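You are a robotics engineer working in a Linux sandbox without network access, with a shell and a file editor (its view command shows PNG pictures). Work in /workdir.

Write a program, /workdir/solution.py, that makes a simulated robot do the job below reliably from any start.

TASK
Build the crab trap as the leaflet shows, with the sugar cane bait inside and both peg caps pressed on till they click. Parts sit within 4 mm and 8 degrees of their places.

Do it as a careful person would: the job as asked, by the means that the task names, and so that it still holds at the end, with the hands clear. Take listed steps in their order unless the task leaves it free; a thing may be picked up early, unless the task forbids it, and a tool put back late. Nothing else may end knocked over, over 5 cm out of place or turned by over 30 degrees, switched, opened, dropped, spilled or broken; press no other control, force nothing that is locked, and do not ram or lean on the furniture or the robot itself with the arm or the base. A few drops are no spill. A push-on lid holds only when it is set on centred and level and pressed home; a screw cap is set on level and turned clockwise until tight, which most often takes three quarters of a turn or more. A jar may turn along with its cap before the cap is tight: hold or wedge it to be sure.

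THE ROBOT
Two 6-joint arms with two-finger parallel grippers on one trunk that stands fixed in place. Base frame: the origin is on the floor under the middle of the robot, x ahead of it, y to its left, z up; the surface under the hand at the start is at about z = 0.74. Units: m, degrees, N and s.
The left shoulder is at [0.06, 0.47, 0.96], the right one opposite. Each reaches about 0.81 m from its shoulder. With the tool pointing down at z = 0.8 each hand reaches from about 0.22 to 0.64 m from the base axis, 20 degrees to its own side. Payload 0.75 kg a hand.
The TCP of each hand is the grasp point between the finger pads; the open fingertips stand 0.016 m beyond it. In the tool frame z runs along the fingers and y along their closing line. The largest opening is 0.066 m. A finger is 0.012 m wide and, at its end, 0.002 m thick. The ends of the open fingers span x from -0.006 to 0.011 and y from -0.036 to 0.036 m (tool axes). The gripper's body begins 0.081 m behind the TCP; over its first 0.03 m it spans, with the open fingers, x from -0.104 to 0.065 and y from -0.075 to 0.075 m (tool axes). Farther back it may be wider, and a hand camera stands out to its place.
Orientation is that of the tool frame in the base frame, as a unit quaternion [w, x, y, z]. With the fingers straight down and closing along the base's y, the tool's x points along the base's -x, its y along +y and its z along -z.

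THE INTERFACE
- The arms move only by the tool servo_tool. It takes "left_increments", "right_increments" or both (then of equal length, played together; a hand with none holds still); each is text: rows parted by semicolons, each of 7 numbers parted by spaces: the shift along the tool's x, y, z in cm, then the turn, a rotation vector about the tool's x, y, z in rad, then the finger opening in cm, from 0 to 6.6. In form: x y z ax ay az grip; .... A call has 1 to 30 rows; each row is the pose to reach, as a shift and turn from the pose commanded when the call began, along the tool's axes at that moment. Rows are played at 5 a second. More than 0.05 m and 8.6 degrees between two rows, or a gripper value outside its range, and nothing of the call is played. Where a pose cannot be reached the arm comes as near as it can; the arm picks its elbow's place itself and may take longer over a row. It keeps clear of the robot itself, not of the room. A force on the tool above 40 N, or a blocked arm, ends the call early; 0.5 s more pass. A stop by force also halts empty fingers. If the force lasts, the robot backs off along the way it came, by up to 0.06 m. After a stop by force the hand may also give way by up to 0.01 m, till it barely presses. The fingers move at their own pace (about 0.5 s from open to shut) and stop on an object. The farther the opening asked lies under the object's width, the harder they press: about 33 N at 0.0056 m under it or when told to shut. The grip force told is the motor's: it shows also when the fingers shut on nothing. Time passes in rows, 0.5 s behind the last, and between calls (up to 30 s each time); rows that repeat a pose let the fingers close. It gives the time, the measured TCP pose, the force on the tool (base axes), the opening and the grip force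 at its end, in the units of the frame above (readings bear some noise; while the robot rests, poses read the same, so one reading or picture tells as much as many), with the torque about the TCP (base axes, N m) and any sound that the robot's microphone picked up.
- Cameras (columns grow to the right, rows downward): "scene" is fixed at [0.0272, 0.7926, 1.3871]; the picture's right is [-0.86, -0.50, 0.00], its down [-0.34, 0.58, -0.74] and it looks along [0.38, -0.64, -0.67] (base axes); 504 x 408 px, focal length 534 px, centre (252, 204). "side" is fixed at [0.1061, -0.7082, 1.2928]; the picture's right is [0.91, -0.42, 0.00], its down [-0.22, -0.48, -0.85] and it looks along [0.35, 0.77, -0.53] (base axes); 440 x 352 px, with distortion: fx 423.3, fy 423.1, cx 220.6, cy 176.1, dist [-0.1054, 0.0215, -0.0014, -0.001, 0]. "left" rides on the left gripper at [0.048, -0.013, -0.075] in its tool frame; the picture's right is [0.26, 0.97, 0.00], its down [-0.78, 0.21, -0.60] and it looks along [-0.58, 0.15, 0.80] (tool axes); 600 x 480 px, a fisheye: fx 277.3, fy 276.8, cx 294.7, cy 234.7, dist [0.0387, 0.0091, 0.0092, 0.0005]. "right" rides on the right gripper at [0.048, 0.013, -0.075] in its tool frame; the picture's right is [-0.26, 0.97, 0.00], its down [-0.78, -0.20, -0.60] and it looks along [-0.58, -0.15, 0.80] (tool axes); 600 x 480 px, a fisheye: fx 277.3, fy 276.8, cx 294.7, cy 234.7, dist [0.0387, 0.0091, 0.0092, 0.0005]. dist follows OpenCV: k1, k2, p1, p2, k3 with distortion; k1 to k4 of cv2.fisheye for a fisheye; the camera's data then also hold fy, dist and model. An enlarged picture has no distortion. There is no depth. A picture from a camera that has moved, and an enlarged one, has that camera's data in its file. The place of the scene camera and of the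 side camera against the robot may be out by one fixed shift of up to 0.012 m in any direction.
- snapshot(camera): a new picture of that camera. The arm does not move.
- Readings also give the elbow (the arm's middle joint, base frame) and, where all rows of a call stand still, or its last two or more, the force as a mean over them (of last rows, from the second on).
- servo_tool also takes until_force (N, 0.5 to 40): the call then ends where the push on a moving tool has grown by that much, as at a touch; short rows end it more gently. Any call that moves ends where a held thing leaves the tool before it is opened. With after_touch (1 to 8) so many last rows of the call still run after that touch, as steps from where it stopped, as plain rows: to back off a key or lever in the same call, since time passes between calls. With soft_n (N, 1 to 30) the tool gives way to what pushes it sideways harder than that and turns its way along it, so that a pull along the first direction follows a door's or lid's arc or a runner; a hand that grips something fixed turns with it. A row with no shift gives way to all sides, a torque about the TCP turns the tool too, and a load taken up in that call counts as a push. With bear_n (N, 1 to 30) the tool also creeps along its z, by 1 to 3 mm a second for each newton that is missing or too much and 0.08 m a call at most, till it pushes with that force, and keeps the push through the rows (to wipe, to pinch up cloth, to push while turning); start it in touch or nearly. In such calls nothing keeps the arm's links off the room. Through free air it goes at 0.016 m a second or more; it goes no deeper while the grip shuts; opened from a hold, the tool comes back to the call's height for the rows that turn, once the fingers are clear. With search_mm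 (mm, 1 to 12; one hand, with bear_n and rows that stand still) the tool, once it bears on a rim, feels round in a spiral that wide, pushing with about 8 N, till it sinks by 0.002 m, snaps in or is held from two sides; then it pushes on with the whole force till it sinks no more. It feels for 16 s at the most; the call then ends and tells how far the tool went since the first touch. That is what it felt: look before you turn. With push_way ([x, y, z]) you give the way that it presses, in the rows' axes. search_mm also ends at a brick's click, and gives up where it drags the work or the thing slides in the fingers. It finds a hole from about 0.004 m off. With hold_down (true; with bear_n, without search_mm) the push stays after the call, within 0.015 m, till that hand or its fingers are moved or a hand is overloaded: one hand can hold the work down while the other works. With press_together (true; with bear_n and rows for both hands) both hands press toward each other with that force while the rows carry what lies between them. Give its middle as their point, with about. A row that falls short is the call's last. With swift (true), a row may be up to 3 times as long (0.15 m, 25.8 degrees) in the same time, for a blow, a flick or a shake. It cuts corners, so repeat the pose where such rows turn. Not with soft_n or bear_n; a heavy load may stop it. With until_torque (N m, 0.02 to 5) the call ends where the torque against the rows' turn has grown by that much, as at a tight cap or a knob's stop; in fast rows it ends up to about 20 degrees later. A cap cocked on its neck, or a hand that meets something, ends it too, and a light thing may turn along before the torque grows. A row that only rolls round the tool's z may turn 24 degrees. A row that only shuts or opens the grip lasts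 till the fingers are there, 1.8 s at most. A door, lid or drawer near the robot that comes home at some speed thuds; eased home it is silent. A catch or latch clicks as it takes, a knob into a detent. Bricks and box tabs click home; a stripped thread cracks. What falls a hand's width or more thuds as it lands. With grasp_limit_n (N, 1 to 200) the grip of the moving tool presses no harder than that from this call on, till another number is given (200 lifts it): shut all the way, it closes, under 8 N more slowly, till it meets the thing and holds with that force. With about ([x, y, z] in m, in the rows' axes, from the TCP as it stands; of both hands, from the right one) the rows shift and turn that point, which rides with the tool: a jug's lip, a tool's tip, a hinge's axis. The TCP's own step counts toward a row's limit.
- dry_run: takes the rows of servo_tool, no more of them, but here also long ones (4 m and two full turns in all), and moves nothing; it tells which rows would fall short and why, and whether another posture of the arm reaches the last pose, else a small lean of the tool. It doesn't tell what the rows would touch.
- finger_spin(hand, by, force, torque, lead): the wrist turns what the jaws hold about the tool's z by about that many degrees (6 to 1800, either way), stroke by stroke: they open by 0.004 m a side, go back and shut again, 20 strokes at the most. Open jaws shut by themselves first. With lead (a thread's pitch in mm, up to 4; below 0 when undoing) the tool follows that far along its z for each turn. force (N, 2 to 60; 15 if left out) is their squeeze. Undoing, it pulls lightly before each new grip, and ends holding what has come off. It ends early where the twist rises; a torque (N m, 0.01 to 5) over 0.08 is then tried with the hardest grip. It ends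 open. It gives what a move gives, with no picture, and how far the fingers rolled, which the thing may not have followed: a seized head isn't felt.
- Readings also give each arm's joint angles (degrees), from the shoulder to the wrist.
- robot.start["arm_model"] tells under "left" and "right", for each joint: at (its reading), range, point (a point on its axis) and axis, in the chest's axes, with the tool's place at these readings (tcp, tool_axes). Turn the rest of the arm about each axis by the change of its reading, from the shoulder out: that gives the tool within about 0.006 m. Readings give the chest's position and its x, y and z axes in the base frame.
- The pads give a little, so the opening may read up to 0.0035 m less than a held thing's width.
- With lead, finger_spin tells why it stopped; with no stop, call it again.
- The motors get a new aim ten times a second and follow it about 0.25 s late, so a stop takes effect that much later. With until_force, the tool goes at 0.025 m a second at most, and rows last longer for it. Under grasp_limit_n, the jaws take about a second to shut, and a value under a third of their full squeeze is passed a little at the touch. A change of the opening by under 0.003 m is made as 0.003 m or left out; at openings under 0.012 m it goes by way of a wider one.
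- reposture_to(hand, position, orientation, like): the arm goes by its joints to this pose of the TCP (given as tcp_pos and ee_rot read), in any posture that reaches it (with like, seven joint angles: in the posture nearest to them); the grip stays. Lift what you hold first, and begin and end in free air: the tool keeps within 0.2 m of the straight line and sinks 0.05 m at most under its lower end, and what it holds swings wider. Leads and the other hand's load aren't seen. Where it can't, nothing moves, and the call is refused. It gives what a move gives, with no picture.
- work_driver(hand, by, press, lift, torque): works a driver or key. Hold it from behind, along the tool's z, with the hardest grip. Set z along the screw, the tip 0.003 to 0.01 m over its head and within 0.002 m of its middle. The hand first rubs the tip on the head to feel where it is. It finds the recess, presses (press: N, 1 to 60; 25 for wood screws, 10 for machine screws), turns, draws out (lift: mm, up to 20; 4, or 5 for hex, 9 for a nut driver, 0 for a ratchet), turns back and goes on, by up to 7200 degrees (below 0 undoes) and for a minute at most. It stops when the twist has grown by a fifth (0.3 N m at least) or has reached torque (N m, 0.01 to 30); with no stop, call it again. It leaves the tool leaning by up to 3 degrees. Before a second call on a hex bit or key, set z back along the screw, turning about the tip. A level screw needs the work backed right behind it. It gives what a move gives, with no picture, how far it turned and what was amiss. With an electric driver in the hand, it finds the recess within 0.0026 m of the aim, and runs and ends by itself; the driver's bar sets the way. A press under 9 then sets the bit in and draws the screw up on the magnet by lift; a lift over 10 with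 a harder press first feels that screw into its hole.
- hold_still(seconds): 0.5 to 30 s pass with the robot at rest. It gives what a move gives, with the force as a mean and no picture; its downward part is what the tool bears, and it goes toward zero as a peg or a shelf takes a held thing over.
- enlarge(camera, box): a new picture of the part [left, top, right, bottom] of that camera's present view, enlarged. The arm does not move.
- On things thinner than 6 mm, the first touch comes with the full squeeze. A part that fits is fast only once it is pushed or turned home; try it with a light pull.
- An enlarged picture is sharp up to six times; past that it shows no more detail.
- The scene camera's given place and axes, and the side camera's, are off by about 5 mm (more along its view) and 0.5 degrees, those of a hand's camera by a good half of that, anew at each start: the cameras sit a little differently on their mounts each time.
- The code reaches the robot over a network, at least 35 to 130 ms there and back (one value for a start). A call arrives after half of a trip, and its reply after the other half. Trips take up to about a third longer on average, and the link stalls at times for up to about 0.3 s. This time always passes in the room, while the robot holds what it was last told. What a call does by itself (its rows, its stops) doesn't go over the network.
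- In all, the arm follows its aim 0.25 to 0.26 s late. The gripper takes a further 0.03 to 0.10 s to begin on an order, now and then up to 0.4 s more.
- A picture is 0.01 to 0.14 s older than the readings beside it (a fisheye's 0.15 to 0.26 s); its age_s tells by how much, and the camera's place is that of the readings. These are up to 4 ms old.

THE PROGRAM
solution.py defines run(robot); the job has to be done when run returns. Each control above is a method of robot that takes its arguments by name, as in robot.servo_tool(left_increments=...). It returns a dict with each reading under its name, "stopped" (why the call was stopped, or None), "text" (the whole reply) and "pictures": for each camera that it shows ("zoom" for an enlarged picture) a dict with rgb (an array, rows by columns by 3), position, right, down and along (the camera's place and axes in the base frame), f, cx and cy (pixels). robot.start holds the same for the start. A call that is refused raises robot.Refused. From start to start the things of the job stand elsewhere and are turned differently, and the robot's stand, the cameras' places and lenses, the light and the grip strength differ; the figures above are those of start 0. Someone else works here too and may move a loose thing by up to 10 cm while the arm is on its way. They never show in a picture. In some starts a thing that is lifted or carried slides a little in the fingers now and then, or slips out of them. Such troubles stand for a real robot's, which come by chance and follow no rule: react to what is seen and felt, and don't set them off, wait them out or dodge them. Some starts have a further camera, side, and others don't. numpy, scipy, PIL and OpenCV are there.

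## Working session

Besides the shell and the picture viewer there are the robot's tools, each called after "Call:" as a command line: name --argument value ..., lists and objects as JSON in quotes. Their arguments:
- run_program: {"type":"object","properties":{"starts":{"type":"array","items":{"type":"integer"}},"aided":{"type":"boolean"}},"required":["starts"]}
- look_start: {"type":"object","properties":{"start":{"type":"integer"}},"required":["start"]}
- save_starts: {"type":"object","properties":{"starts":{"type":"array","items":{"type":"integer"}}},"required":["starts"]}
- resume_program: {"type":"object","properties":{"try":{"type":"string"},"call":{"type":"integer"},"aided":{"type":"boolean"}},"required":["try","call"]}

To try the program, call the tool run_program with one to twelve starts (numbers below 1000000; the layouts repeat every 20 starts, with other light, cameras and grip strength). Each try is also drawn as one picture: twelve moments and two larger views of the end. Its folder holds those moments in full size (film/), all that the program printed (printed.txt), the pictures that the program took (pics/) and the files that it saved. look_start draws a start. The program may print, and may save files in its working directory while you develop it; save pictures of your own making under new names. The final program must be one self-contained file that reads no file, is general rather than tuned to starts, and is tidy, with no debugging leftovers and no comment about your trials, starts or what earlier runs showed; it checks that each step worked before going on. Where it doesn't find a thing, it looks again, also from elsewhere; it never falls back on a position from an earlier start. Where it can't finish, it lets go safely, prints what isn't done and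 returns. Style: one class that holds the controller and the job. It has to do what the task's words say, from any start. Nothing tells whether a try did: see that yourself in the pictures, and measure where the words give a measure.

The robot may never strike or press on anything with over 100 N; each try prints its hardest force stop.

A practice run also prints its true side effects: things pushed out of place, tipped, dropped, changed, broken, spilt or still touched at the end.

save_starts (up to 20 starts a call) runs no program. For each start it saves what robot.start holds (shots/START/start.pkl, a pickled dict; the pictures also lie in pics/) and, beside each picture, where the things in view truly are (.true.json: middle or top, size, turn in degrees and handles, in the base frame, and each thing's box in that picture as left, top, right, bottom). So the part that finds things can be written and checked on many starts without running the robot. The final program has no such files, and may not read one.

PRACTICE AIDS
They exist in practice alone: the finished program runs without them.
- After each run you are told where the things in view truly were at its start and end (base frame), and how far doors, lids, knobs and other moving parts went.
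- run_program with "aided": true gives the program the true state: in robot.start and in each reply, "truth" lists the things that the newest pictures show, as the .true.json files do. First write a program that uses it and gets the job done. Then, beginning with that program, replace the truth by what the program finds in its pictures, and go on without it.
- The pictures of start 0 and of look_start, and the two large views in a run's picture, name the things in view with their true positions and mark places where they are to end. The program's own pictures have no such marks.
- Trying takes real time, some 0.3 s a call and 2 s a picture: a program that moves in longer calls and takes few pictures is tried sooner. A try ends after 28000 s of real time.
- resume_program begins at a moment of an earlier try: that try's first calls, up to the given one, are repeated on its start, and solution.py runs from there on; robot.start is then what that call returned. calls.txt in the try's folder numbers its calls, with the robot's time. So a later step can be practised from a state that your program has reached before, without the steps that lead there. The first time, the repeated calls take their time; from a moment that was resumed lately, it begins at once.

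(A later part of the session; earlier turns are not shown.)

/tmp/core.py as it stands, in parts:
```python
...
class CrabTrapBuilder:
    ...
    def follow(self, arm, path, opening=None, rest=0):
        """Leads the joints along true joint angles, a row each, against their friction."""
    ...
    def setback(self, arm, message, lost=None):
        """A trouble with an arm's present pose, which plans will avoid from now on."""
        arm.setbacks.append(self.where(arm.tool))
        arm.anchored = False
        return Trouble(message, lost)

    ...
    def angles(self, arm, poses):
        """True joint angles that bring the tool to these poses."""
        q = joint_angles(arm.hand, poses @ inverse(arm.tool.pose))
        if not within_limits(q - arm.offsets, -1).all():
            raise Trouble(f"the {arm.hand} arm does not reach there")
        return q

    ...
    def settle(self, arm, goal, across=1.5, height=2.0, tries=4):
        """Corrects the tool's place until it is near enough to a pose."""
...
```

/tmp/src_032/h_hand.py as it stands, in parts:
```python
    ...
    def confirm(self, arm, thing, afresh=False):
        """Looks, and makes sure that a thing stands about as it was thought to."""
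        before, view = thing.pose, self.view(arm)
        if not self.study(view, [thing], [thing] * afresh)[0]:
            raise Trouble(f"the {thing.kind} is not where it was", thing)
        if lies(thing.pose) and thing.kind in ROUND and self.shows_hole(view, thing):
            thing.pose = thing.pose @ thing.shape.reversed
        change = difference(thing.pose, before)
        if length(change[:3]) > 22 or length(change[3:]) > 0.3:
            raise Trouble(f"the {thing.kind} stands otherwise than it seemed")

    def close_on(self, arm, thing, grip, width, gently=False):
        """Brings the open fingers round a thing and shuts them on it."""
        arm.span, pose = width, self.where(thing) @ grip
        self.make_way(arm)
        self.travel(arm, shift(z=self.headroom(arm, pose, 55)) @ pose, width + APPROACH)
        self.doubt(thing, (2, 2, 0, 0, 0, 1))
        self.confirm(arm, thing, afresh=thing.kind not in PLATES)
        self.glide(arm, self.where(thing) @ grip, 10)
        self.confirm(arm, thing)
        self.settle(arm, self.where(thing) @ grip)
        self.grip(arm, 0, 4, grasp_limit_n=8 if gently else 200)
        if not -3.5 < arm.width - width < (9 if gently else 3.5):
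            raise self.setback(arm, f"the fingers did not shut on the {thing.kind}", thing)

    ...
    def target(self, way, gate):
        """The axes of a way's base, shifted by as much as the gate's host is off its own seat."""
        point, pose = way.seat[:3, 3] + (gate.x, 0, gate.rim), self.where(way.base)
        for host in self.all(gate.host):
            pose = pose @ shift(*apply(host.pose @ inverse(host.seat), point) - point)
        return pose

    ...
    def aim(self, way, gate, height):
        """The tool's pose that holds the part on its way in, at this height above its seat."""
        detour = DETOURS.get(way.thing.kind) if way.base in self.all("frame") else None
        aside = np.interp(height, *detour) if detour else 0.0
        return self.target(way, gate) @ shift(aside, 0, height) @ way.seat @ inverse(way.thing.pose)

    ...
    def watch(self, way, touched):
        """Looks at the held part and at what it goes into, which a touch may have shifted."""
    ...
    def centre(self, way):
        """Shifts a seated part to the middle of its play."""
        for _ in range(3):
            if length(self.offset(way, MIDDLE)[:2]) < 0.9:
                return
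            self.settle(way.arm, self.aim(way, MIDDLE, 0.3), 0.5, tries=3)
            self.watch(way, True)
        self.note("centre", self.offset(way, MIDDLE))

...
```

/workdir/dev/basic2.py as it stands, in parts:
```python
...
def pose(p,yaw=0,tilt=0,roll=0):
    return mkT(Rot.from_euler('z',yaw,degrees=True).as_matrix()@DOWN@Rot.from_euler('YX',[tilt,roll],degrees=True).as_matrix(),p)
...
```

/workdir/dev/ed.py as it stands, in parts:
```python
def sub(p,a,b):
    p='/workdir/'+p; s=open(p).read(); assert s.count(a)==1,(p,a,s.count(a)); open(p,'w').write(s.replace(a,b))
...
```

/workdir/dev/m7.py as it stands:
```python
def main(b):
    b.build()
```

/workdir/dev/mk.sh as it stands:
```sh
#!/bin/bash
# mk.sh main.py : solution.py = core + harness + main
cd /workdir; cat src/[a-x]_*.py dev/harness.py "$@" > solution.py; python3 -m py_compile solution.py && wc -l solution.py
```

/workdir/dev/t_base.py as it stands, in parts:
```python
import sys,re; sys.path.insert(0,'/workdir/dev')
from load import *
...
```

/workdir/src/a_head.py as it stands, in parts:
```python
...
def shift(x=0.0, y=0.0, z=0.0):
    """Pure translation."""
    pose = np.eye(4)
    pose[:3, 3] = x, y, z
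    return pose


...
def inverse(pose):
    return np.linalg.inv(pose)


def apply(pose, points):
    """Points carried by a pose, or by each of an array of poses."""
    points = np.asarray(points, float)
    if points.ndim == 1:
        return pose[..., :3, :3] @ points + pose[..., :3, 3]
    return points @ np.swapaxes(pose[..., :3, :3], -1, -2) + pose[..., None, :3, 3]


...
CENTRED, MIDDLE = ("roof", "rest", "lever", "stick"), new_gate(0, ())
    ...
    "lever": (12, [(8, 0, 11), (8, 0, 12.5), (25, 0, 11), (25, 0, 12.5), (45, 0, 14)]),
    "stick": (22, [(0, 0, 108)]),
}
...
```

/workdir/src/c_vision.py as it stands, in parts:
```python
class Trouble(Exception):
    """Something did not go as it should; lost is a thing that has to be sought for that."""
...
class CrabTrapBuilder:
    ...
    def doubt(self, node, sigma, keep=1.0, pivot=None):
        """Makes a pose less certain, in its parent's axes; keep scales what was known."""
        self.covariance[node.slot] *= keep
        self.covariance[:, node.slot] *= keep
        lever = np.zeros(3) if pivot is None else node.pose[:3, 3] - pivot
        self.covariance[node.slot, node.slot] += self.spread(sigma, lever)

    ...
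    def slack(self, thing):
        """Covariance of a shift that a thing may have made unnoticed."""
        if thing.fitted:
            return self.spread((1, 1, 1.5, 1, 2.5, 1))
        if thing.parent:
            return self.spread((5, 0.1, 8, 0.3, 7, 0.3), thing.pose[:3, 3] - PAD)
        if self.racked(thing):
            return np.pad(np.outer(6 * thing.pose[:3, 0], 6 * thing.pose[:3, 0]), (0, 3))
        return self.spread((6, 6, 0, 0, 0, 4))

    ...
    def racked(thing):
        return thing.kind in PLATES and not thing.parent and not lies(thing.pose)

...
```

```bash
cd /workdir; cat src/f_plan*; cat src/g_frame*
```

```text
    # ---- Planning ----

    @staticmethod
    def grips(thing):
        """Ways to hold a thing: poses of the tool in its axes, to take it and once it is lifted.

        A lying part is taken with the camera facing its top.
        """
        kind = thing.kind
        spins = range(0, 360, 90 if kind == "frame" else 15 if kind in ROUND else 180)
        tilts = range(-45, 46, 15 if kind in ROUND else 5)
        x, y, z, spin, tilt, lean = np.array([
            (*place, *angles) for place in GRIPS[kind][1]
            for angles in itertools.product(spins, tilts, LEANS.get(kind, (0,)))], float).T
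        base, finger = turn("z", spin) @ DOWN, turn("y", tilt) @ shift(*-PAD)
        base[:, :3, 3] = np.c_[x, y, z]
        cost = ((tilt + 5) / 18) ** 2 + (lean / 5) ** 2
        if lies(thing.pose):
            cost[tilt > 0] = np.inf
        elif kind == "board":
            cost += ((tilt - x * np.cos(np.radians(spin)) - 58) / 35) ** 2
        elif kind != "frame":
            cost += (x / 20) ** 2 + 0.5 * (z != z[0])
        return SimpleNamespace(taking=base @ turn("x", lean) @ finger, holding=base @ finger,
                               tilt=tilt, cost=cost, width=GRIPS[kind][0], spins=ALIKE[kind])

    @staticmethod
    def lying_grips(thing, by_ends):
        """Ways to hold a lying part from above, which serve only to lay it down elsewhere."""
        spin, tilt = np.mgrid[90 * by_ends:360:180, -30:31:10].reshape(2, -1)
        poses = (inverse(thing.shape.lying) @ shift(z=thing.shape.size[0] / 2 + 1) @ turn("z", spin)
                 @ DOWN @ turn("y", tilt) @ shift(*-PAD))
        return SimpleNamespace(taking=poses, holding=poses, tilt=tilt, cost=(tilt / 18) ** 2,
                               width=thing.shape.size[1 + by_ends], spins=(0,))

    @staticmethod
    def strain(arm, poses, *lifts):
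        """A cost for working at these poses and as much above them; infinite out of reach."""
        poses = np.array([shift(z=lift) @ poses for lift in lifts])
        q = joint_angles(arm.hand, poses)
        cost = (np.maximum(45 - q[..., 2], 0) / 14) ** 2 + (q[..., 5] / 150) ** 2
        for setback in arm.setbacks:
            cost += 3 * np.exp(-(((poses - setback) / (0.7, 0.7, 0.7, 60)) ** 2).sum((-1, -2)))
        return np.where(reachable(q) & within_limits(q - arm.offsets, 5), cost, np.inf).max(0)

    @staticmethod
    def crowding(gaps, least=1.0):
        """A cost for working with so little room."""
        return np.where(gaps > least, 3 * np.exp(-np.maximum(gaps, 0) / 6), np.inf)

    def taking_costs(self, thing, grips, without=()):
        """For each arm, the cost of taking a thing by each grip where it now stands."""
        tools = self.where(thing) @ grips.taking
        balls, obstacles = hand_balls(grips.width + APPROACH), self.obstacles(thing, *without)
        costs = np.array([self.strain(arm, tools, 0, 28) + grips.cost for arm in self.arms])
        for arm, own in zip(self.arms, costs):
            some = np.isfinite(own)
            gaps = [self.room(arm, shift(z=lift) @ tools[some], balls, obstacles) for lift in (0, 25)]
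            gaps.append(clearance(tools[some], balls, self.solids([thing])) + 3)
            own[some] += self.crowding(np.min(gaps, axis=0))
        return costs

    def ways(self, thing, grips, seats, built, without=()):
        """Every way to take a loose part and to hold it at one of the seats, the cheapest first.

        A part that lies or is hard to take may first be stood somewhere better.
        """
        kind, found = thing.kind, []
        direct = self.taking_costs(thing, grips, without)
        relay = kind in SMALL + ("lever",) and thing.relays < 6
        if relay and lies(thing.pose):
            direct[:], detour = np.inf, 9
        else:
            detour = 8 + direct.min() / 4 if relay else np.inf
        for arm, own in zip(self.arms, direct):
            costs = np.minimum(own, grips.cost + detour)
            order = np.argsort(costs)[:np.isfinite(costs).sum()]
            if len(grips.spins) > 2:
                order = order[np.unique(grips.tilt[order], return_index=True)[1]]
            for index, seat, spin in itertools.product(order[:120], seats, turn("z", grips.spins)):
                found.append(SimpleNamespace(
                    arm=arm, thing=thing, grip=grips.taking[index], hold=grips.holding[index],
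                    width=grips.width, seat=seat @ spin, cost=costs[index],
                    relay=costs[index] < own[index]))
        if found:
            tools = np.array([way.seat @ way.hold for way in found])
            room = self.crowding(clearance(tools, hand_balls(grips.width + 8), built))
            for way, tool, extra in zip(found, tools, room):
                way.tool = tool
                way.cost += extra + 0.7 * (kind == "board" and tool[0, 0] < 0)
        return sorted((way for way in found if np.isfinite(way.cost)), key=lambda way: way.cost)

    def fitting_costs(self, ways, lead, frames):
        """The whole cost of each way with the frame at each of these poses."""
        costs = np.full((len(frames), len(ways)), np.inf)
        for arm in self.arms:
            own = [i for i, way in enumerate(ways) if way.arm is arm]
            if own:
                tools = frames[:, None] @ np.array([ways[i].tool for i in own])
                costs[:, own] = self.strain(arm, tools, 0, lead) + [ways[i].cost for i in own]
        return costs

    def loose(self, kind):
        return [thing for thing in self.all(kind) if not thing.fitted]

    def free_seats(self, kind):
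        taken = [thing.seat[:3, 3] for thing in self.all(kind) if thing.fitted]
        return [seat for seat in SEATS[kind]
                if all(length(seat[:3, 3] - place) > 5 for place in taken)]

    def built(self):
        """The trap as obstacles in the frame's axes."""
        frame, *parts = self.trap()
        return [(shift(), frame.shape.bounds)] + [(part.pose, part.shape.bounds) for part in parts]

    def best_way(self, kind):
        """The best way to fit a part with the frame where it is, or None."""
        frame, lead, best = self.all("frame")[0], GATES[kind][0].rim + 12, []
        for thing in self.loose(kind):
            ways = self.ways(thing, self.grips(thing), self.free_seats(kind), self.built())
            costs = self.fitting_costs(ways, lead, frame.pose[None])[0]
            obstacles = self.obstacles(thing, *self.trap())
            for arm in self.arms:
                some = [i for i, way in enumerate(ways) if way.arm is arm and np.isfinite(costs[i])]
                if some:
                    tools = frame.pose @ np.array([ways[i].tool for i in some])
                    balls = hand_balls(ways[0].width + 8)
                    gaps = [self.room(arm, shift(z=lift) @ tools, balls, obstacles)
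                            for lift in (0, lead / 2, lead + 10)]
                    costs[some] += self.crowding(np.min(gaps, axis=0), 4.0)
            if ways:
                best.append(ways[costs.argmin()])
                vars(best[-1]).update(cost=costs.min(), base=frame, gates=GATES[kind])
        return self.cheapest(best)

    @staticmethod
    def cheapest(ways):
        return min((way for way in ways if np.isfinite(way.cost)),
                   key=lambda way: way.cost, default=None)

    def free_spots(self, thing, stance, route):
        """Poses on the bench where a part has room, off the frame's route, and their costs."""
        x, y, spin = np.array(list(itertools.product(
            range(*BENCH[:2], 15), range(BENCH[2] + OVERHANG + 35, BENCH[3], 15), SPOT_SPINS))).T
        spots = turn("z", spin)
        spots[:, :3, 3] = apply(level(self.all("tray")[0].pose, TABLE), np.c_[x, y, 0 * x])
        long, wide = abs(stance[:2, :3]) @ thing.shape.size / 2
        foot = np.linspace((-1, 0, 0), (1, 0, 0), 9) * (long - wide)
        gaps = self.bench_gaps(other for other in self.things if other is not thing)
        room = self.on_map(gaps, apply(spots, foot)).min(1) - wide
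        if route is not None:
            room = np.minimum(room, self.frame_gap(route, spots[:, :3, 3]).min(0) - 25)
        costs = 6 * np.exp(-room / 20) + length(spots[:, :2, 3] - thing.pose[:2, 3]) / 150
        return spots[room > 12] @ stance, costs[room > 12]

    def way_to_spot(self, thing, grips, stance, route, wanted):
        """The best way to put a part on a free spot, or None.

        Where wanted names arms and a grip, the spot suits taking the part again by these.
        """
        spots, costs = self.free_spots(thing, stance, route)
        obstacles, balls, found = self.obstacles(thing), hand_balls(grips.width + 16), []

        def handling(arm, grip, hand):
            tools = spots @ grip
            cost = self.strain(arm, tools, 0, 45)
            some = np.isfinite(cost + costs)
            cost[some] += self.crowding(self.room(arm, tools[some], hand, obstacles))
            return cost

        if wanted:
            roomy = np.vstack([hand_balls(50), BODY_BALLS + (0, 0, 0, 5)])
            later = np.min([handling(arm, wanted[1], roomy) for arm in wanted[0]], axis=0)
            if thing.kind in ROUND and not lies(stance):
                later = np.repeat(later.reshape(-1, len(SPOT_SPINS)).min(1), len(SPOT_SPINS))
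            costs += np.minimum(later, 25)
        for arm, own in zip(self.arms, self.taking_costs(thing, grips)):
            for index in np.argsort(own)[:min(8, np.isfinite(own).sum(), len(spots))]:
                totals = own[index] + costs + handling(arm, grips.holding[index], balls)
                found.append(SimpleNamespace(
                    arm=arm, thing=thing, grip=grips.taking[index], hold=grips.holding[index],
                    width=grips.width, seat=spots[totals.argmin()], cost=totals.min(),
                    base=None, gates=[OPEN_GATE]))
        return self.cheapest(found)

    def way_aside(self, thing, route=None, wanted=None):
        """The best way to stand a part on a free spot, else to lay it where it can be stood up."""
        way = self.way_to_spot(thing, self.grips(thing), shift(), route, wanted)
        slanted = shift(*GRIPS[thing.kind][1][0]) @ DOWN @ turn("y", -45) @ shift(*-PAD)
        for by_ends in range(1 + (thing.kind in ROUND)):
            if way is None and lies(thing.pose):
                way = self.way_to_spot(thing, self.lying_grips(thing, by_ends),
                                       thing.shape.lying, route, (self.arms, slanted))
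        return way

    # ---- Sliding the frame within reach ----

    def bench_gaps(self, things):
        """A map of how far each place is from these things and from the bench's limits."""
        free = (self.heights(things) == 0).astype(np.uint8)
        return cv2.distanceTransform(free, cv2.DIST_L2, 5) * MAP_CELL

    def outlook(self, steps, frames):
        """For each step, what it would cost with the frame at each of these poses."""
        built, used, filled, costs = self.built(), self.trap(), [], []
        for kind in steps:
            seat = next(seat for seat in self.free_seats(kind)
                        if not any(seat is other for other in filled))
            ways = sorted((way for thing in self.loose(kind) if thing not in used
                           for way in self.ways(thing, self.grips(thing), [seat], built, used)),
                          key=lambda way: way.cost)
            if ways:
                used.append(ways[0].thing)
                ways = [way for arm in self.arms
                        for way in self.varied(way for way in ways if way.arm is arm)]
                table = self.fitting_costs(ways, GATES[kind][0].rim + 28, frames)
                tools = frames @ np.array([way.tool for way in ways])[table.argmin(1)]
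                gaps = clearance(tools, BODY_BALLS, self.surroundings()) - ROBOT_GUARD
                costs.append(table.min(1) + np.minimum(self.crowding(gaps, 10.0), 8))
            else:
                costs.append(np.zeros(len(frames)))
            filled.append(seat)
            built.append((seat, self.shapes[kind].bounds))
        return np.array(costs)

    @staticmethod
    def varied(ways):
        """The cheapest of each group of ways that bring the wrist to about the same place."""
        groups = {}
        for way in ways:
            wrist = np.round(apply(way.tool, (0, 0, -WRIST_TO_TCP)) / 25)
            groups.setdefault((*wrist, round(heading(way.tool) / 60)), way)
        return list(groups.values())[:90]

    @staticmethod
    def frame_gap(poses, points):
        """How far points are from the frame's foot at each of these poses."""
        return length(np.maximum(abs(apply(inverse(poses), points)[..., :2]) - (125, 60), 0))

    def in_the_way(self, poses, thing, margin):
        """Whether the frame at each of these poses comes that near to a small part."""
        middle = apply(thing.pose, thing.shape.middle)
        radius = abs(thing.pose[:2, :3] * thing.shape.size).max() / 2
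        return self.frame_gap(poses, middle) < radius + margin

    def frame_moves(self):
        """A grid of poses round the frame's, the room at each, and the best routes there.

        Once it has its roof, the frame is heavy and has to be led by its tall end, like a cart.
        """
        frame, heavy = self.all("frame")[0], not self.loose("roof")
        steps = np.arange(-18, 19) * 12.0
        x, y, spin = np.meshgrid(steps, steps, np.arange(45) * 8.0, indexing="ij")
        poses = turn("z", heading(frame.pose) + spin.ravel())
        poses[:, :3, 3] = frame.pose[:3, 3] + np.c_[x.ravel(), y.ravel(), np.zeros(x.size)]
        index, start = np.arange(x.size).reshape(x.shape), np.ravel_multi_index((18, 18, 0), x.shape)
        loose = [thing for thing in self.things if thing is not frame and not thing.fitted]
        gaps = self.bench_gaps(thing for thing in loose if thing.kind not in SMALL)
        rim = np.unique(box_edges((-125, 125, -60, 60, 0, 0), 12.0)[0], axis=0)
        room = np.concatenate([self.on_map(gaps, apply(some, rim)).min(1)
                               for some in np.array_split(poses, 30)])
        free = room >= min(9, room[start])
        toll = 1 + 6 * np.exp(-room / 12) + 10 * sum(
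            self.in_the_way(poses, thing, 20) for thing in loose if thing.kind in SMALL)
        links = []
        for step in itertools.product((-1, 0, 1), repeat=3):
            pairs = np.array([index.ravel(), np.roll(index, step, (0, 1, 2)).ravel()])
            near = length(poses[pairs[0], :3, 3] - poses[pairs[1], :3, 3]) < 20
            pairs = pairs[:, near & free[pairs].all(0)]
            twist = heavy * self.leverage(*poses[pairs], SEATS["door"][0])
            links.append(np.c_[pairs.T, toll[pairs].mean(0) * length(step) * (1 + 3 * twist ** 2)])
        first, second, weight = np.vstack(links).T
        graph = csr_matrix((weight, (first.astype(int), second.astype(int))), (x.size,) * 2)
        effort, before = dijkstra(graph, indices=start, return_predecessors=True)
        goals = np.isfinite(effort) & (room > 14) & (np.indices(x.shape).sum(0).ravel() % 3 == 0)
        return poses, np.union1d(np.flatnonzero(goals), [start]), effort, before

    def frame_route(self, steps):
        """The route to the place for the frame that best suits the steps that are left."""
        frame = self.all("frame")[0]
        poses, goals, effort, before = self.frame_moves()
        costs = self.outlook(steps, poses[goals])
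        total = np.minimum(costs[0], 60) + np.minimum(costs[1:], 22).sum(0)
        total += 0.12 * effort[goals] + 3 * (effort[goals] > 0)
        for goal in goals[np.argsort(total)[:40]]:
            route = [goal]
            while before[route[0]] >= 0:
                route.insert(0, before[route[0]])
            frame.pose = poses[goal]
            way = self.best_way(steps[0])
            frame.pose = poses[route[0]]
            if way and (len(route) == 1 or self.best_drag(poses[route])):
                return poses[route]
        raise Trouble("there is no place for the frame within reach", self.loose(steps[0])[0])

    def best_drag(self, route):
        """The arm and grip that take the frame farthest along a route, and how many poses far."""
        frame = self.all("frame")[0]
        grips, obstacles, best = self.grips(frame), self.obstacles(*self.trap()), (np.inf, None)
        for arm, costs in zip(self.arms, self.taking_costs(frame, grips)):
            for index in np.argsort(costs)[:min(60, np.isfinite(costs).sum())]:
                tools = route @ grips.taking[index]
                along = self.strain(arm, tools, 0, 28)
                along += self.crowding(self.room(arm, tools, hand_balls(42), obstacles), 8.0)
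                spin = joint_angles(arm.hand, tools)[:, 5]
                usable = np.isfinite(along) & (abs(np.diff(spin, prepend=spin[0])) < 90)
                count = np.argmin(np.r_[usable, False])
                if count > 1:
                    twist = self.leverage(route[:count - 1], route[1:count], grips.taking[index])
                    cost = (costs[index] + 0.3 * along[:count].max() + 8 * (count < len(route))
                            - 2 * count + 5 * twist.mean())
                    if cost < best[0]:
                        best = (cost, (arm, grips.taking[index], count))
        return best[1]

    @staticmethod
    def leverage(starts, ends, grip):
        """How hard the bench's friction twists a grip on each step, as an arm in 100 mm."""
        steps = inverse(starts) @ ends
        x, y, spin = steps[:, 0, 3], steps[:, 1, 3], 75 * steps[:, 1, 0]
        twist = (75 * spin - grip[0, 3] * y + grip[1, 3] * x) / (length(np.c_[x, y, spin]) + 1e-9)
        return abs(twist) / 100

    def drag(self, arm, grip, route):
        """Takes the frame by a post and slides it along a route, with a look at every stretch.

        It lets go early where the post twists in the fingers, and gives the poses that are left.
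        """
        frame = self.all("frame")[0]
        self.close_on(arm, frame, grip, GRIPS["frame"][0])
        first = hold = inverse(frame.pose) @ self.where(arm.tool)
        lag = 4.0
        try:
            while len(route) > 1:
                tools = np.r_[frame.pose[None], route[1:3]] @ hold
                route, goal = route[len(tools) - 1:], tools[-1, :3, 3].copy()
                ahead = unit(goal - tools[-2, :3, 3])
                tools[-1, :3, 3] += lag * ahead
                self.follow(arm, self.paced(arm, self.angles(arm, tools), 7.0), rest=1)
                lag = np.clip(lag + 0.7 * ahead @ (goal - self.where(arm.tool)[:3, 3]), 0, 14)
                self.attach(frame, None, level(self.where(arm.tool) @ inverse(hold), TABLE),
                            (2, 2, 0.05, 0.02, 0.02, 4), self.where(arm.tool)[:3, 3])
                seen = self.look(arm, frame)[0]
                hold = inverse(frame.pose) @ self.where(arm.tool)
                hold[2, 3] = first[2, 3]
                self.note("dragged", arm, route[0], hold, first)
                if seen is False or self.astray(frame.pose, route[0]) > 28:
                    break
                if abs(heading(hold @ inverse(first))) > 9:
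                    break
        finally:
            self.relax(arm)
            self.let_go(arm)
            self.doubt(frame, (2, 2, 0, 0, 0, 2))
            self.withdraw(arm, 50)
        self.confirm(arm, frame)
        return len(route)

    @staticmethod
    def astray(pose, goal):
        """How far the frame's farthest corner is from where it should be."""
        foot = corners((-125, 125, -60, 60, 0, 0))
        return length(apply(pose, foot) - apply(goal, foot)).max()

    def slide_frame(self, steps):
        """Slides the frame to where the next step, and as many as may be, can be done."""
        frame, route = self.all("frame")[0], None
        for _ in range(12):
            if route is None or len(route) == 1 or self.astray(frame.pose, route[0]) > 20:
                route = self.frame_route(steps)
                self.note("route", len(route), route[-1][:2, 3], heading(route[-1]))
                if len(route) == 1:
                    return
            route[0] = frame.pose
            for thing in self.things:
                small = thing.kind in SMALL and not thing.fitted
                if small and self.in_the_way(route[1:], thing, 12).any():
                    self.set_aside(thing, route=route)
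            choice = self.best_drag(route)
            if choice is None:
                route = None
                continue
            arm, grip, count = choice
            route = route[count - self.drag(arm, grip, route[:count]):]
            if len(route) == 1 and self.astray(frame.pose, route[0]) < 14 and self.best_way(steps[0]):
                return
        raise Trouble("the frame does not come within reach")
```

```bash
cd /workdir; cat > /tmp/e1.py <<'EOF'
import sys; sys.path.insert(0,'/workdir/dev')
from ed import sub
sub('/workdir/src/c_vision.py','''            return np.pad(np.outer(6 * thing.pose[:3, 0], 6 * thing.pose[:3, 0]), (0, 3))
''','''            along = thing.pose[:3, 0]
            return np.kron(np.diag([6, np.radians(2)]) ** 2, np.outer(along, along))
''')
sub('/workdir/src/h_hand.py','''            raise Trouble(f"the {thing.kind} is not where it was", thing)
        if lies''','''            raise self.setback(arm, f"the {thing.kind} is not where it was", thing)
        if lies''')
sub('/workdir/src/h_hand.py','''        self.doubt(thing, (2, 2, 0, 0, 0, 1))
''','''        self.doubt(thing, (2, 2, 0, 0, 0, 1))
        if self.racked(thing):
            self.covariance[thing.slot, thing.slot] += self.slack(thing) / 9
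''')
sub('/workdir/src/h_hand.py','''            pose = pose @ shift(*apply(host.pose @ inverse(host.seat), point) - point)
''','''            pose = pose @ shift(*(apply(host.pose @ inverse(host.seat), point) - point)[:2])
''')
sub('/workdir/src/a_head.py','''"stick": (22, [(0, 0, 108)]),''','''"stick": (22, [(0, 0, 110)]),''')
sub('/workdir/src/h_hand.py','''            self.settle(way.arm, self.aim(way, MIDDLE, 0.3), 0.5, tries=3)
            self.watch(way, True)
''','''            goal = self.aim(way, MIDDLE, 0.3)
            self.follow(way.arm, [self.angles(way.arm, goal)])
            self.settle(way.arm, goal, 0.5, tries=2)
            self.watch(way, True)
''')
EOF
python3 /tmp/e1.py; bash dev/mk.sh dev/m7.py; grep -n "MIDDLE" src/*.py; cat dev/harness.py | head -150
```

```text
2413 solution.py
src/a_head.py:230:CENTRED, MIDDLE = ("roof", "rest", "lever", "stick"), new_gate(0, ())
src/h_hand.py:200:            if length(self.offset(way, MIDDLE)[:2]) < 0.9:
src/h_hand.py:202:            self.settle(way.arm, self.aim(way, MIDDLE, 0.3), 0.5, tries=3)
src/h_hand.py:204:        self.note("centre", self.offset(way, MIDDLE))


# ======== development harness ========
import pickle, time, traceback
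np.set_printoptions(suppress=True, linewidth=200, precision=2)
KIND={'trap frame':'frame','trap roof':'roof','lever rest':'rest','trap lever':'lever','trigger stick':'stick','drop door':'door','wire grille':'grille','side board':'board','peg cap':'cap','sugar cane bait':'bait'}
DEG=np.array([1,1,1,57.3,57.3,57.3])
def tpose(t):
    k=KIND[t['name']]; return shift(t['centre'][0]*1000,t['centre'][1]*1000,t['foot_top_z'][0]*1000)@turn('z',t['yaw']+(90 if k in('door','grille') else 0))
def V(a,n=1): return '['+' '.join('%g'%(round(float(x),n)+0.) for x in np.ravel(a))+']'
class Spy:
    def __init__(s,r): s.r=r; s.start=r.start; s.n=0; s.Refused=r.Refused; s.log=[]; s.truth=r.start.get('truth'); s.seen={}; s.keep()
    def keep(s):
        for u in s.truth or []: s.seen[u['name'],tuple(np.round(u['centre'],2))]=u
    def __getattr__(s,name):
        def call(**kw):
            s.n+=1; out=getattr(s.r,name)(**kw)
            s.log.append((name,kw,{k:({c:{a:b for a,b in p.items() if a!='rgb'} for c,p in v.items()} if k=='pictures' else v) for k,v in out.items()}))
            if 'truth' in out and name=='snapshot': s.truth=out['truth']; s.keep()
            if out.get('heard') or out.get('stopped'): print('[%d] !'%s.n,name,out.get('heard') or '',out.get('stopped') or '',flush=True)
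            return out
        return call
class Dev(CrabTrapBuilder):
    out=[]; verbose=False; dumps=[]
    def say(s,*a): print('[%d]'%s.robot.n,*a,flush=True)
    def true_of(s,t):
        c=apply(s.where(t),t.shape.middle); L=[u for u in s.robot.truth or [] if KIND.get(u['name'])==t.kind]
        if L: u=min(L,key=lambda u:length(np.array(u['centre'])*1000-c)); return np.array(u['centre'])*1000-c,u
    def note(s,tag,*a):
        if tag in('fit','wider'):
            v,g,f=a; t=g[0]; name=('trap' if len(g)>1 else t.kind)
            if f and tag=='wider': s.out.append('(w %d %.2f/%.0f)'%(f.count,f.edges,f.surprise))
            elif f and (t.kind in('frame','fingers') or t in (v.arm.held,s.other(v.arm).held) or not s.convincing(f) or f.edges<.68 and t in s.sought): s.out.append('%s %d %.2f/%.1f/%.0f%s'%(name,f.count,f.edges,f.colour,f.surprise,'' if s.convincing(f) else '!!'))
            if f: s.fits.append((s.robot.n,tag,name,t is v.arm.held,f.count,f.edges,f.colour,f.surprise))
        elif tag=='look':
            v=a[0]; extra=''
            if v.arm.held or s.other(v.arm).held:
                t=v.arm.held or s.other(v.arm).held; extra='| slid '+V(difference(shift(*-PAD)@t.pose@inverse(s.hold0)@shift(*PAD),shift())[[0,2,4]]*(1,1,57.3))
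                e=s.true_of(t); fe=s.true_of(s.all('frame')[0])
                if e and fe: extra+=' err '+V(s.all('frame')[0].pose[:3,:3].T@(e[0]-fe[0]))
            s.say('LOOK',v.arm.hand[0],' '.join(s.out),extra); s.out.clear()
            im=cv2.resize(np.clip(v.image*1.2,0,255).astype(np.uint8)[:450,:,::-1],None,fx=1.5,fy=1.5,interpolation=cv2.INTER_CUBIC)
            for t in s.things:
                for u in project(v,apply(inverse(s.where(v.arm.camera)),s.outline(v,[t],s.where(t))[0])): cv2.circle(im,tuple((((u+.5)*1.5-.5)*16).astype(int)),10,(0,255,0) if t is v.arm.held else (255,255,0),-1,cv2.LINE_AA,4)
            cv2.imwrite('look_%04d.jpg'%s.robot.n,im)
            s.dumps.append(dict(n=s.robot.n,hand=v.arm.hand,cam=s.where(v.arm.camera),tool=s.where(v.arm.tool),width=v.arm.width,things=[(t.kind,s.where(t),t is v.arm.held) for t in s.things],truth=s.robot.truth))
        elif tag=='travel':
            if a[2]>10: s.freeze('travel',goal=s.lastgoal,hand=a[0].hand)
            if a[2]>4: s.say('  travel',a[0].hand,'try',a[1],'lack %.1f'%a[2],V(a[3]))
        elif tag=='spot':
            v,t,fits=a; s.out.append('<%s %s>'%(t.kind,' '.join('%.2f/%d%s'%(f.merit,f.count,'L'*int(f.pose[2,2]<.5)) for f in fits[:2]))) if fits else None
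        elif tag=='survey':
            s.note('look',a[0]); s.say('SURVEY missing',s.missing())
            if not s.missing(): s.report()
        elif tag=='dragged':
            arm,goal,hold,first=a; fr=s.all('frame')[0]; e=s.true_of(fr)
            s.say('  dragged',V(fr.pose[:2,3],0),'%.0f'%heading(fr.pose),'astray %.0f'%s.astray(fr.pose,goal),'twist %.1f'%heading(hold@inverse(first)),V(hold[:2,3]-first[:2,3]),'F',V(s.reply[arm.hand+'_force'],0))
        elif tag=='way':
            w=a[0]; s.say('WAY',w.thing.kind,w.arm.hand,'%.0f'%w.cost,'grip',V(w.grip[:3,3],0),V(w.grip[:3,2],2))
        elif tag=='trouble': s.say('TROUBLE',a[0]); s.freeze('trouble')
        elif tag=='rub':
            w,g,h,sw=a; s.say('  rub %.1f'%h,V(sw),'at',V(s.offset(w,g)-(0,0,g.rim)),'F',V(s.reply[w.arm.hand+'_force'],0))
        elif tag=='off':
            w=a[0]; s.say('  off',V(difference(inverse(s.where(w.base))@s.where(w.thing),w.seat)*DEG))
        elif tag=='placed':
            w=a[0]; e=s.true_of(w.thing); fe=s.true_of(s.all('frame')[0])
            s.say('PLACED',w.thing.kind,a[1],V(difference(w.thing.pose,w.seat)*DEG),'err '+V(e[0]-fe[0]) if e and fe else '','%.0fs'%s.reply['time'])
        elif tag=='press':
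            w,f,b,dq=a; s.say('  press',f,'bend',V(b),'moved',V(dq),'F',V(s.reply[w.arm.hand+'_force'],0),V(s.offset(w,GATES['cap'][0])))
        elif tag=='final':
            s.say('FINAL',*['%s%s'%(p.kind,V(difference(p.pose,p.seat)*DEG)) for p in a[0] if abs(difference(p.pose,p.seat)*DEG).max()>2])
        elif tag=='took': s.say('took',V(a[0]*DEG))
        else: s.say(tag.upper(),*[V(x) if isinstance(x,np.ndarray) else '%.2f'%x if isinstance(x,float) else x for x in a])
    def free_way(s,arm,goal,balls):
        s.lastgoal=goal; return super().free_way(arm,goal,balls)
    def freeze(s,tag,**kw):
        import sys,types
        m=sys.modules.setdefault('core',types.ModuleType('core')); m.Node=Node; Node.__module__='core'
        pickle.dump(({k:v for k,v in vars(s).items() if k not in('robot','reply')},kw),open('%s_%04d.pkl'%(tag,s.robot.n),'wb'))
    def prepare(s,steps):
        s.freeze('step',steps=list(steps)); return super().prepare(steps)
    fits=[]; sought=()
    def study(s,v,sought=(),afresh=()):
        s.sought=sought; return super().study(v,sought,afresh)
    def report(s):
        out=[]
        for t in s.things:
            c=apply(s.where(t),t.shape.middle); L=[u for u in s.robot.seen.values() if KIND.get(u['name'])==t.kind]
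            if L:
                u=min(L,key=lambda u:length(np.array(u['centre'])*1000-c)); e=np.array(u['centre'])*1000-c
                dy=0 if t.kind in ROUND else (heading(tpose(u))-heading(t.pose)+180)%360-180
                if t.kind in PLATES+('rest',): dy=(dy+90)%180-90
                if length(e)>9 or abs(dy)>6 or (u['tilt']>45)!=(t.pose[2,2]<.5): out.append('%s %s %.0f tilt %d/%.0f'%(t.kind,V(e,0),dy,u['tilt'],np.degrees(np.arccos(t.pose[2,2]))))
        s.say('FOUND',' | '.join(out) or 'all near truth')
    def attach(s,t,parent,pose,*a):
        if parent is not None and any(parent is m.tool for m in s.arms): s.hold0=pose.copy()
        super().attach(t,parent,pose,*a)
    def from_truth(s):
        st=s.robot.start
        for t in st['truth']:
            if t['name'] in KIND: s.doubt(s.new_thing(KIND[t['name']],tpose(t)),(3,3,.05,.02,.02,2))
        p=s.all('stick')[0].pose[:2,3]
        for k,d in(('tray',(0,0)),('rack',(120,-512))): s.doubt(s.new_thing(k,shift(*(p+d),740)@turn('z',-90)),(3,3,.05,.02,.02,1))
        for a in s.arms:
            v=s.view(a,st['pictures'][a.hand]); s.calibrate_mount(v); s.study(v)
def run(robot):
    pickle.dump({k:v for k,v in robot.start.items() if k!='pictures'},open('start.pkl','wb')); b=Dev(Spy(robot)); t0=time.process_time()
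    try: main(b)
    except Exception: traceback.print_exc(file=__import__('sys').stdout)
    print('CPU %.0f'%(time.process_time()-t0))
    pickle.dump(b.robot.log,open('calls.pkl','wb')); pickle.dump(b.dumps,open('looks.pkl','wb')); pickle.dump(b.fits,open('fits.pkl','wb')); print('\n'*2500)Traceback (most recent call last):
  File "/tmp/e1.py", line 3, in <module>
    sub('/workdir/src/c_vision.py','''            return np.pad(np.outer(6 * thing.pose[:3, 0], 6 * thing.pose[:3, 0]), (0, 3))
    ~~~^^^^^^^^^^^^^^^^^^^^^^^^^^^^^^^^^^^^^^^^^^^^^^^^^^^^^^^^^^^^^^^^^^^^^^^^^^^^^^^^^^^^^^^^^^^^^^^^^^^^^^^^^^^^^^^^^^^^^^^^
    ''','''            along = thing.pose[:3, 0]
    ^^^^^^^^^^^^^^^^^^^^^^^^^^^^^^^^^^^^^^^^^^^^
                return np.kron(np.diag([6, np.radians(2)]) ** 2, np.outer(along, along))
                ^^^^^^^^^^^^^^^^^^^^^^^^^^^^^^^^^^^^^^^^^^^^^^^^^^^^^^^^^^^^^^^^^^^^^^^^
    ''')
    ^^^^
  File "/workdir/dev/ed.py", line 2, in sub
    p='/workdir/'+p; s=open(p).read(); assert s.count(a)==1,(p,a,s.count(a)); open(p,'w').write(s.replace(a,b))
                       ~~~~^^^
FileNotFoundError: [Errno 2] No such file or directory: '/workdir//workdir/src/c_vision.py'
```

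```bash
cd /workdir; sed -i "s#'/workdir/src/#'src/#g" /tmp/e1.py; python3 /tmp/e1.py; bash dev/mk.sh dev/m7.py; diff -r /tmp/src_032 src | head -80; grep -n "MIDDLE" src/*.py
```

```text
2418 solution.py
diff -r /tmp/src_032/a_head.py src/a_head.py
249c249
<     "stick": (22, [(0, 0, 108)]),
---
>     "stick": (22, [(0, 0, 110)]),
diff -r /tmp/src_032/c_vision.py src/c_vision.py
159c159
<         view.paints = paint_map(view)
---
>         view.paints, view.tones = paint_map(view), np.log(view.image + 15)
311c311,312
<             return np.pad(np.outer(6 * thing.pose[:3, 0], 6 * thing.pose[:3, 0]), (0, 3))
---
>             along = thing.pose[:3, 0]
>             return np.kron(np.diag([6, np.radians(2)]) ** 2, np.outer(along, along))
diff -r /tmp/src_032/d_find.py src/d_find.py
69c69,72
<         """How well a shape's colours show inside it, and not round it, at each pose."""
---
>         """How well a shape's colours show inside it, and not round it, at each pose.
> 
>         Only what stands out from the ground round it counts, as a shade may tint that alike.
>         """
73,74c76,82
<         return (pixel_values(view.paints, inside, shape.coats[:count]).mean(1)
<                 - 0.5 * pixel_values(view.paints, outside, shape.paint).mean(1))
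---
>         ground = np.median(pixel_values(view.tones, outside), axis=1, keepdims=True)
> 
>         def painted(pixels, coats):
>             contrast = np.minimum(length(pixel_values(view.tones, pixels) - ground) / 0.3, 1)
>             return (pixel_values(view.paints, pixels, coats) * contrast).mean(1)
> 
>         return painted(inside, shape.coats[:count]) - 0.5 * painted(outside, shape.paint)
120c128
<         fits = []
---
>         fits, scope = [], 16 if thing.kind == "tray" else 3
125c133,134
<                 prior = link @ self.covariance @ link.T + self.spread((3, 3, 0, 0, 0, spin_doubt))
---
>                 prior = link @ self.covariance @ link.T
>                 prior += self.spread((scope, scope, 0, 0, 0, spin_doubt))
diff -r /tmp/src_032/h_hand.py src/h_hand.py
9c9
<             raise Trouble(f"the {thing.kind} is not where it was", thing)
---
>             raise self.setback(arm, f"the {thing.kind} is not where it was", thing)
21a22,23
>         if self.racked(thing):
>             self.covariance[thing.slot, thing.slot] += self.slack(thing) / 9
77c79
<             pose = pose @ shift(*apply(host.pose @ inverse(host.seat), point) - point)
---
>             pose = pose @ shift(*(apply(host.pose @ inverse(host.seat), point) - point)[:2])
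202c204,206
<             self.settle(way.arm, self.aim(way, MIDDLE, 0.3), 0.5, tries=3)
---
>             goal = self.aim(way, MIDDLE, 0.3)
>             self.follow(way.arm, [self.angles(way.arm, goal)])
>             self.settle(way.arm, goal, 0.5, tries=2)
src/a_head.py:230:CENTRED, MIDDLE = ("roof", "rest", "lever", "stick"), new_gate(0, ())
src/h_hand.py:202:            if length(self.offset(way, MIDDLE)[:2]) < 0.9:
src/h_hand.py:204:            goal = self.aim(way, MIDDLE, 0.3)
src/h_hand.py:208:        self.note("centre", self.offset(way, MIDDLE))
```

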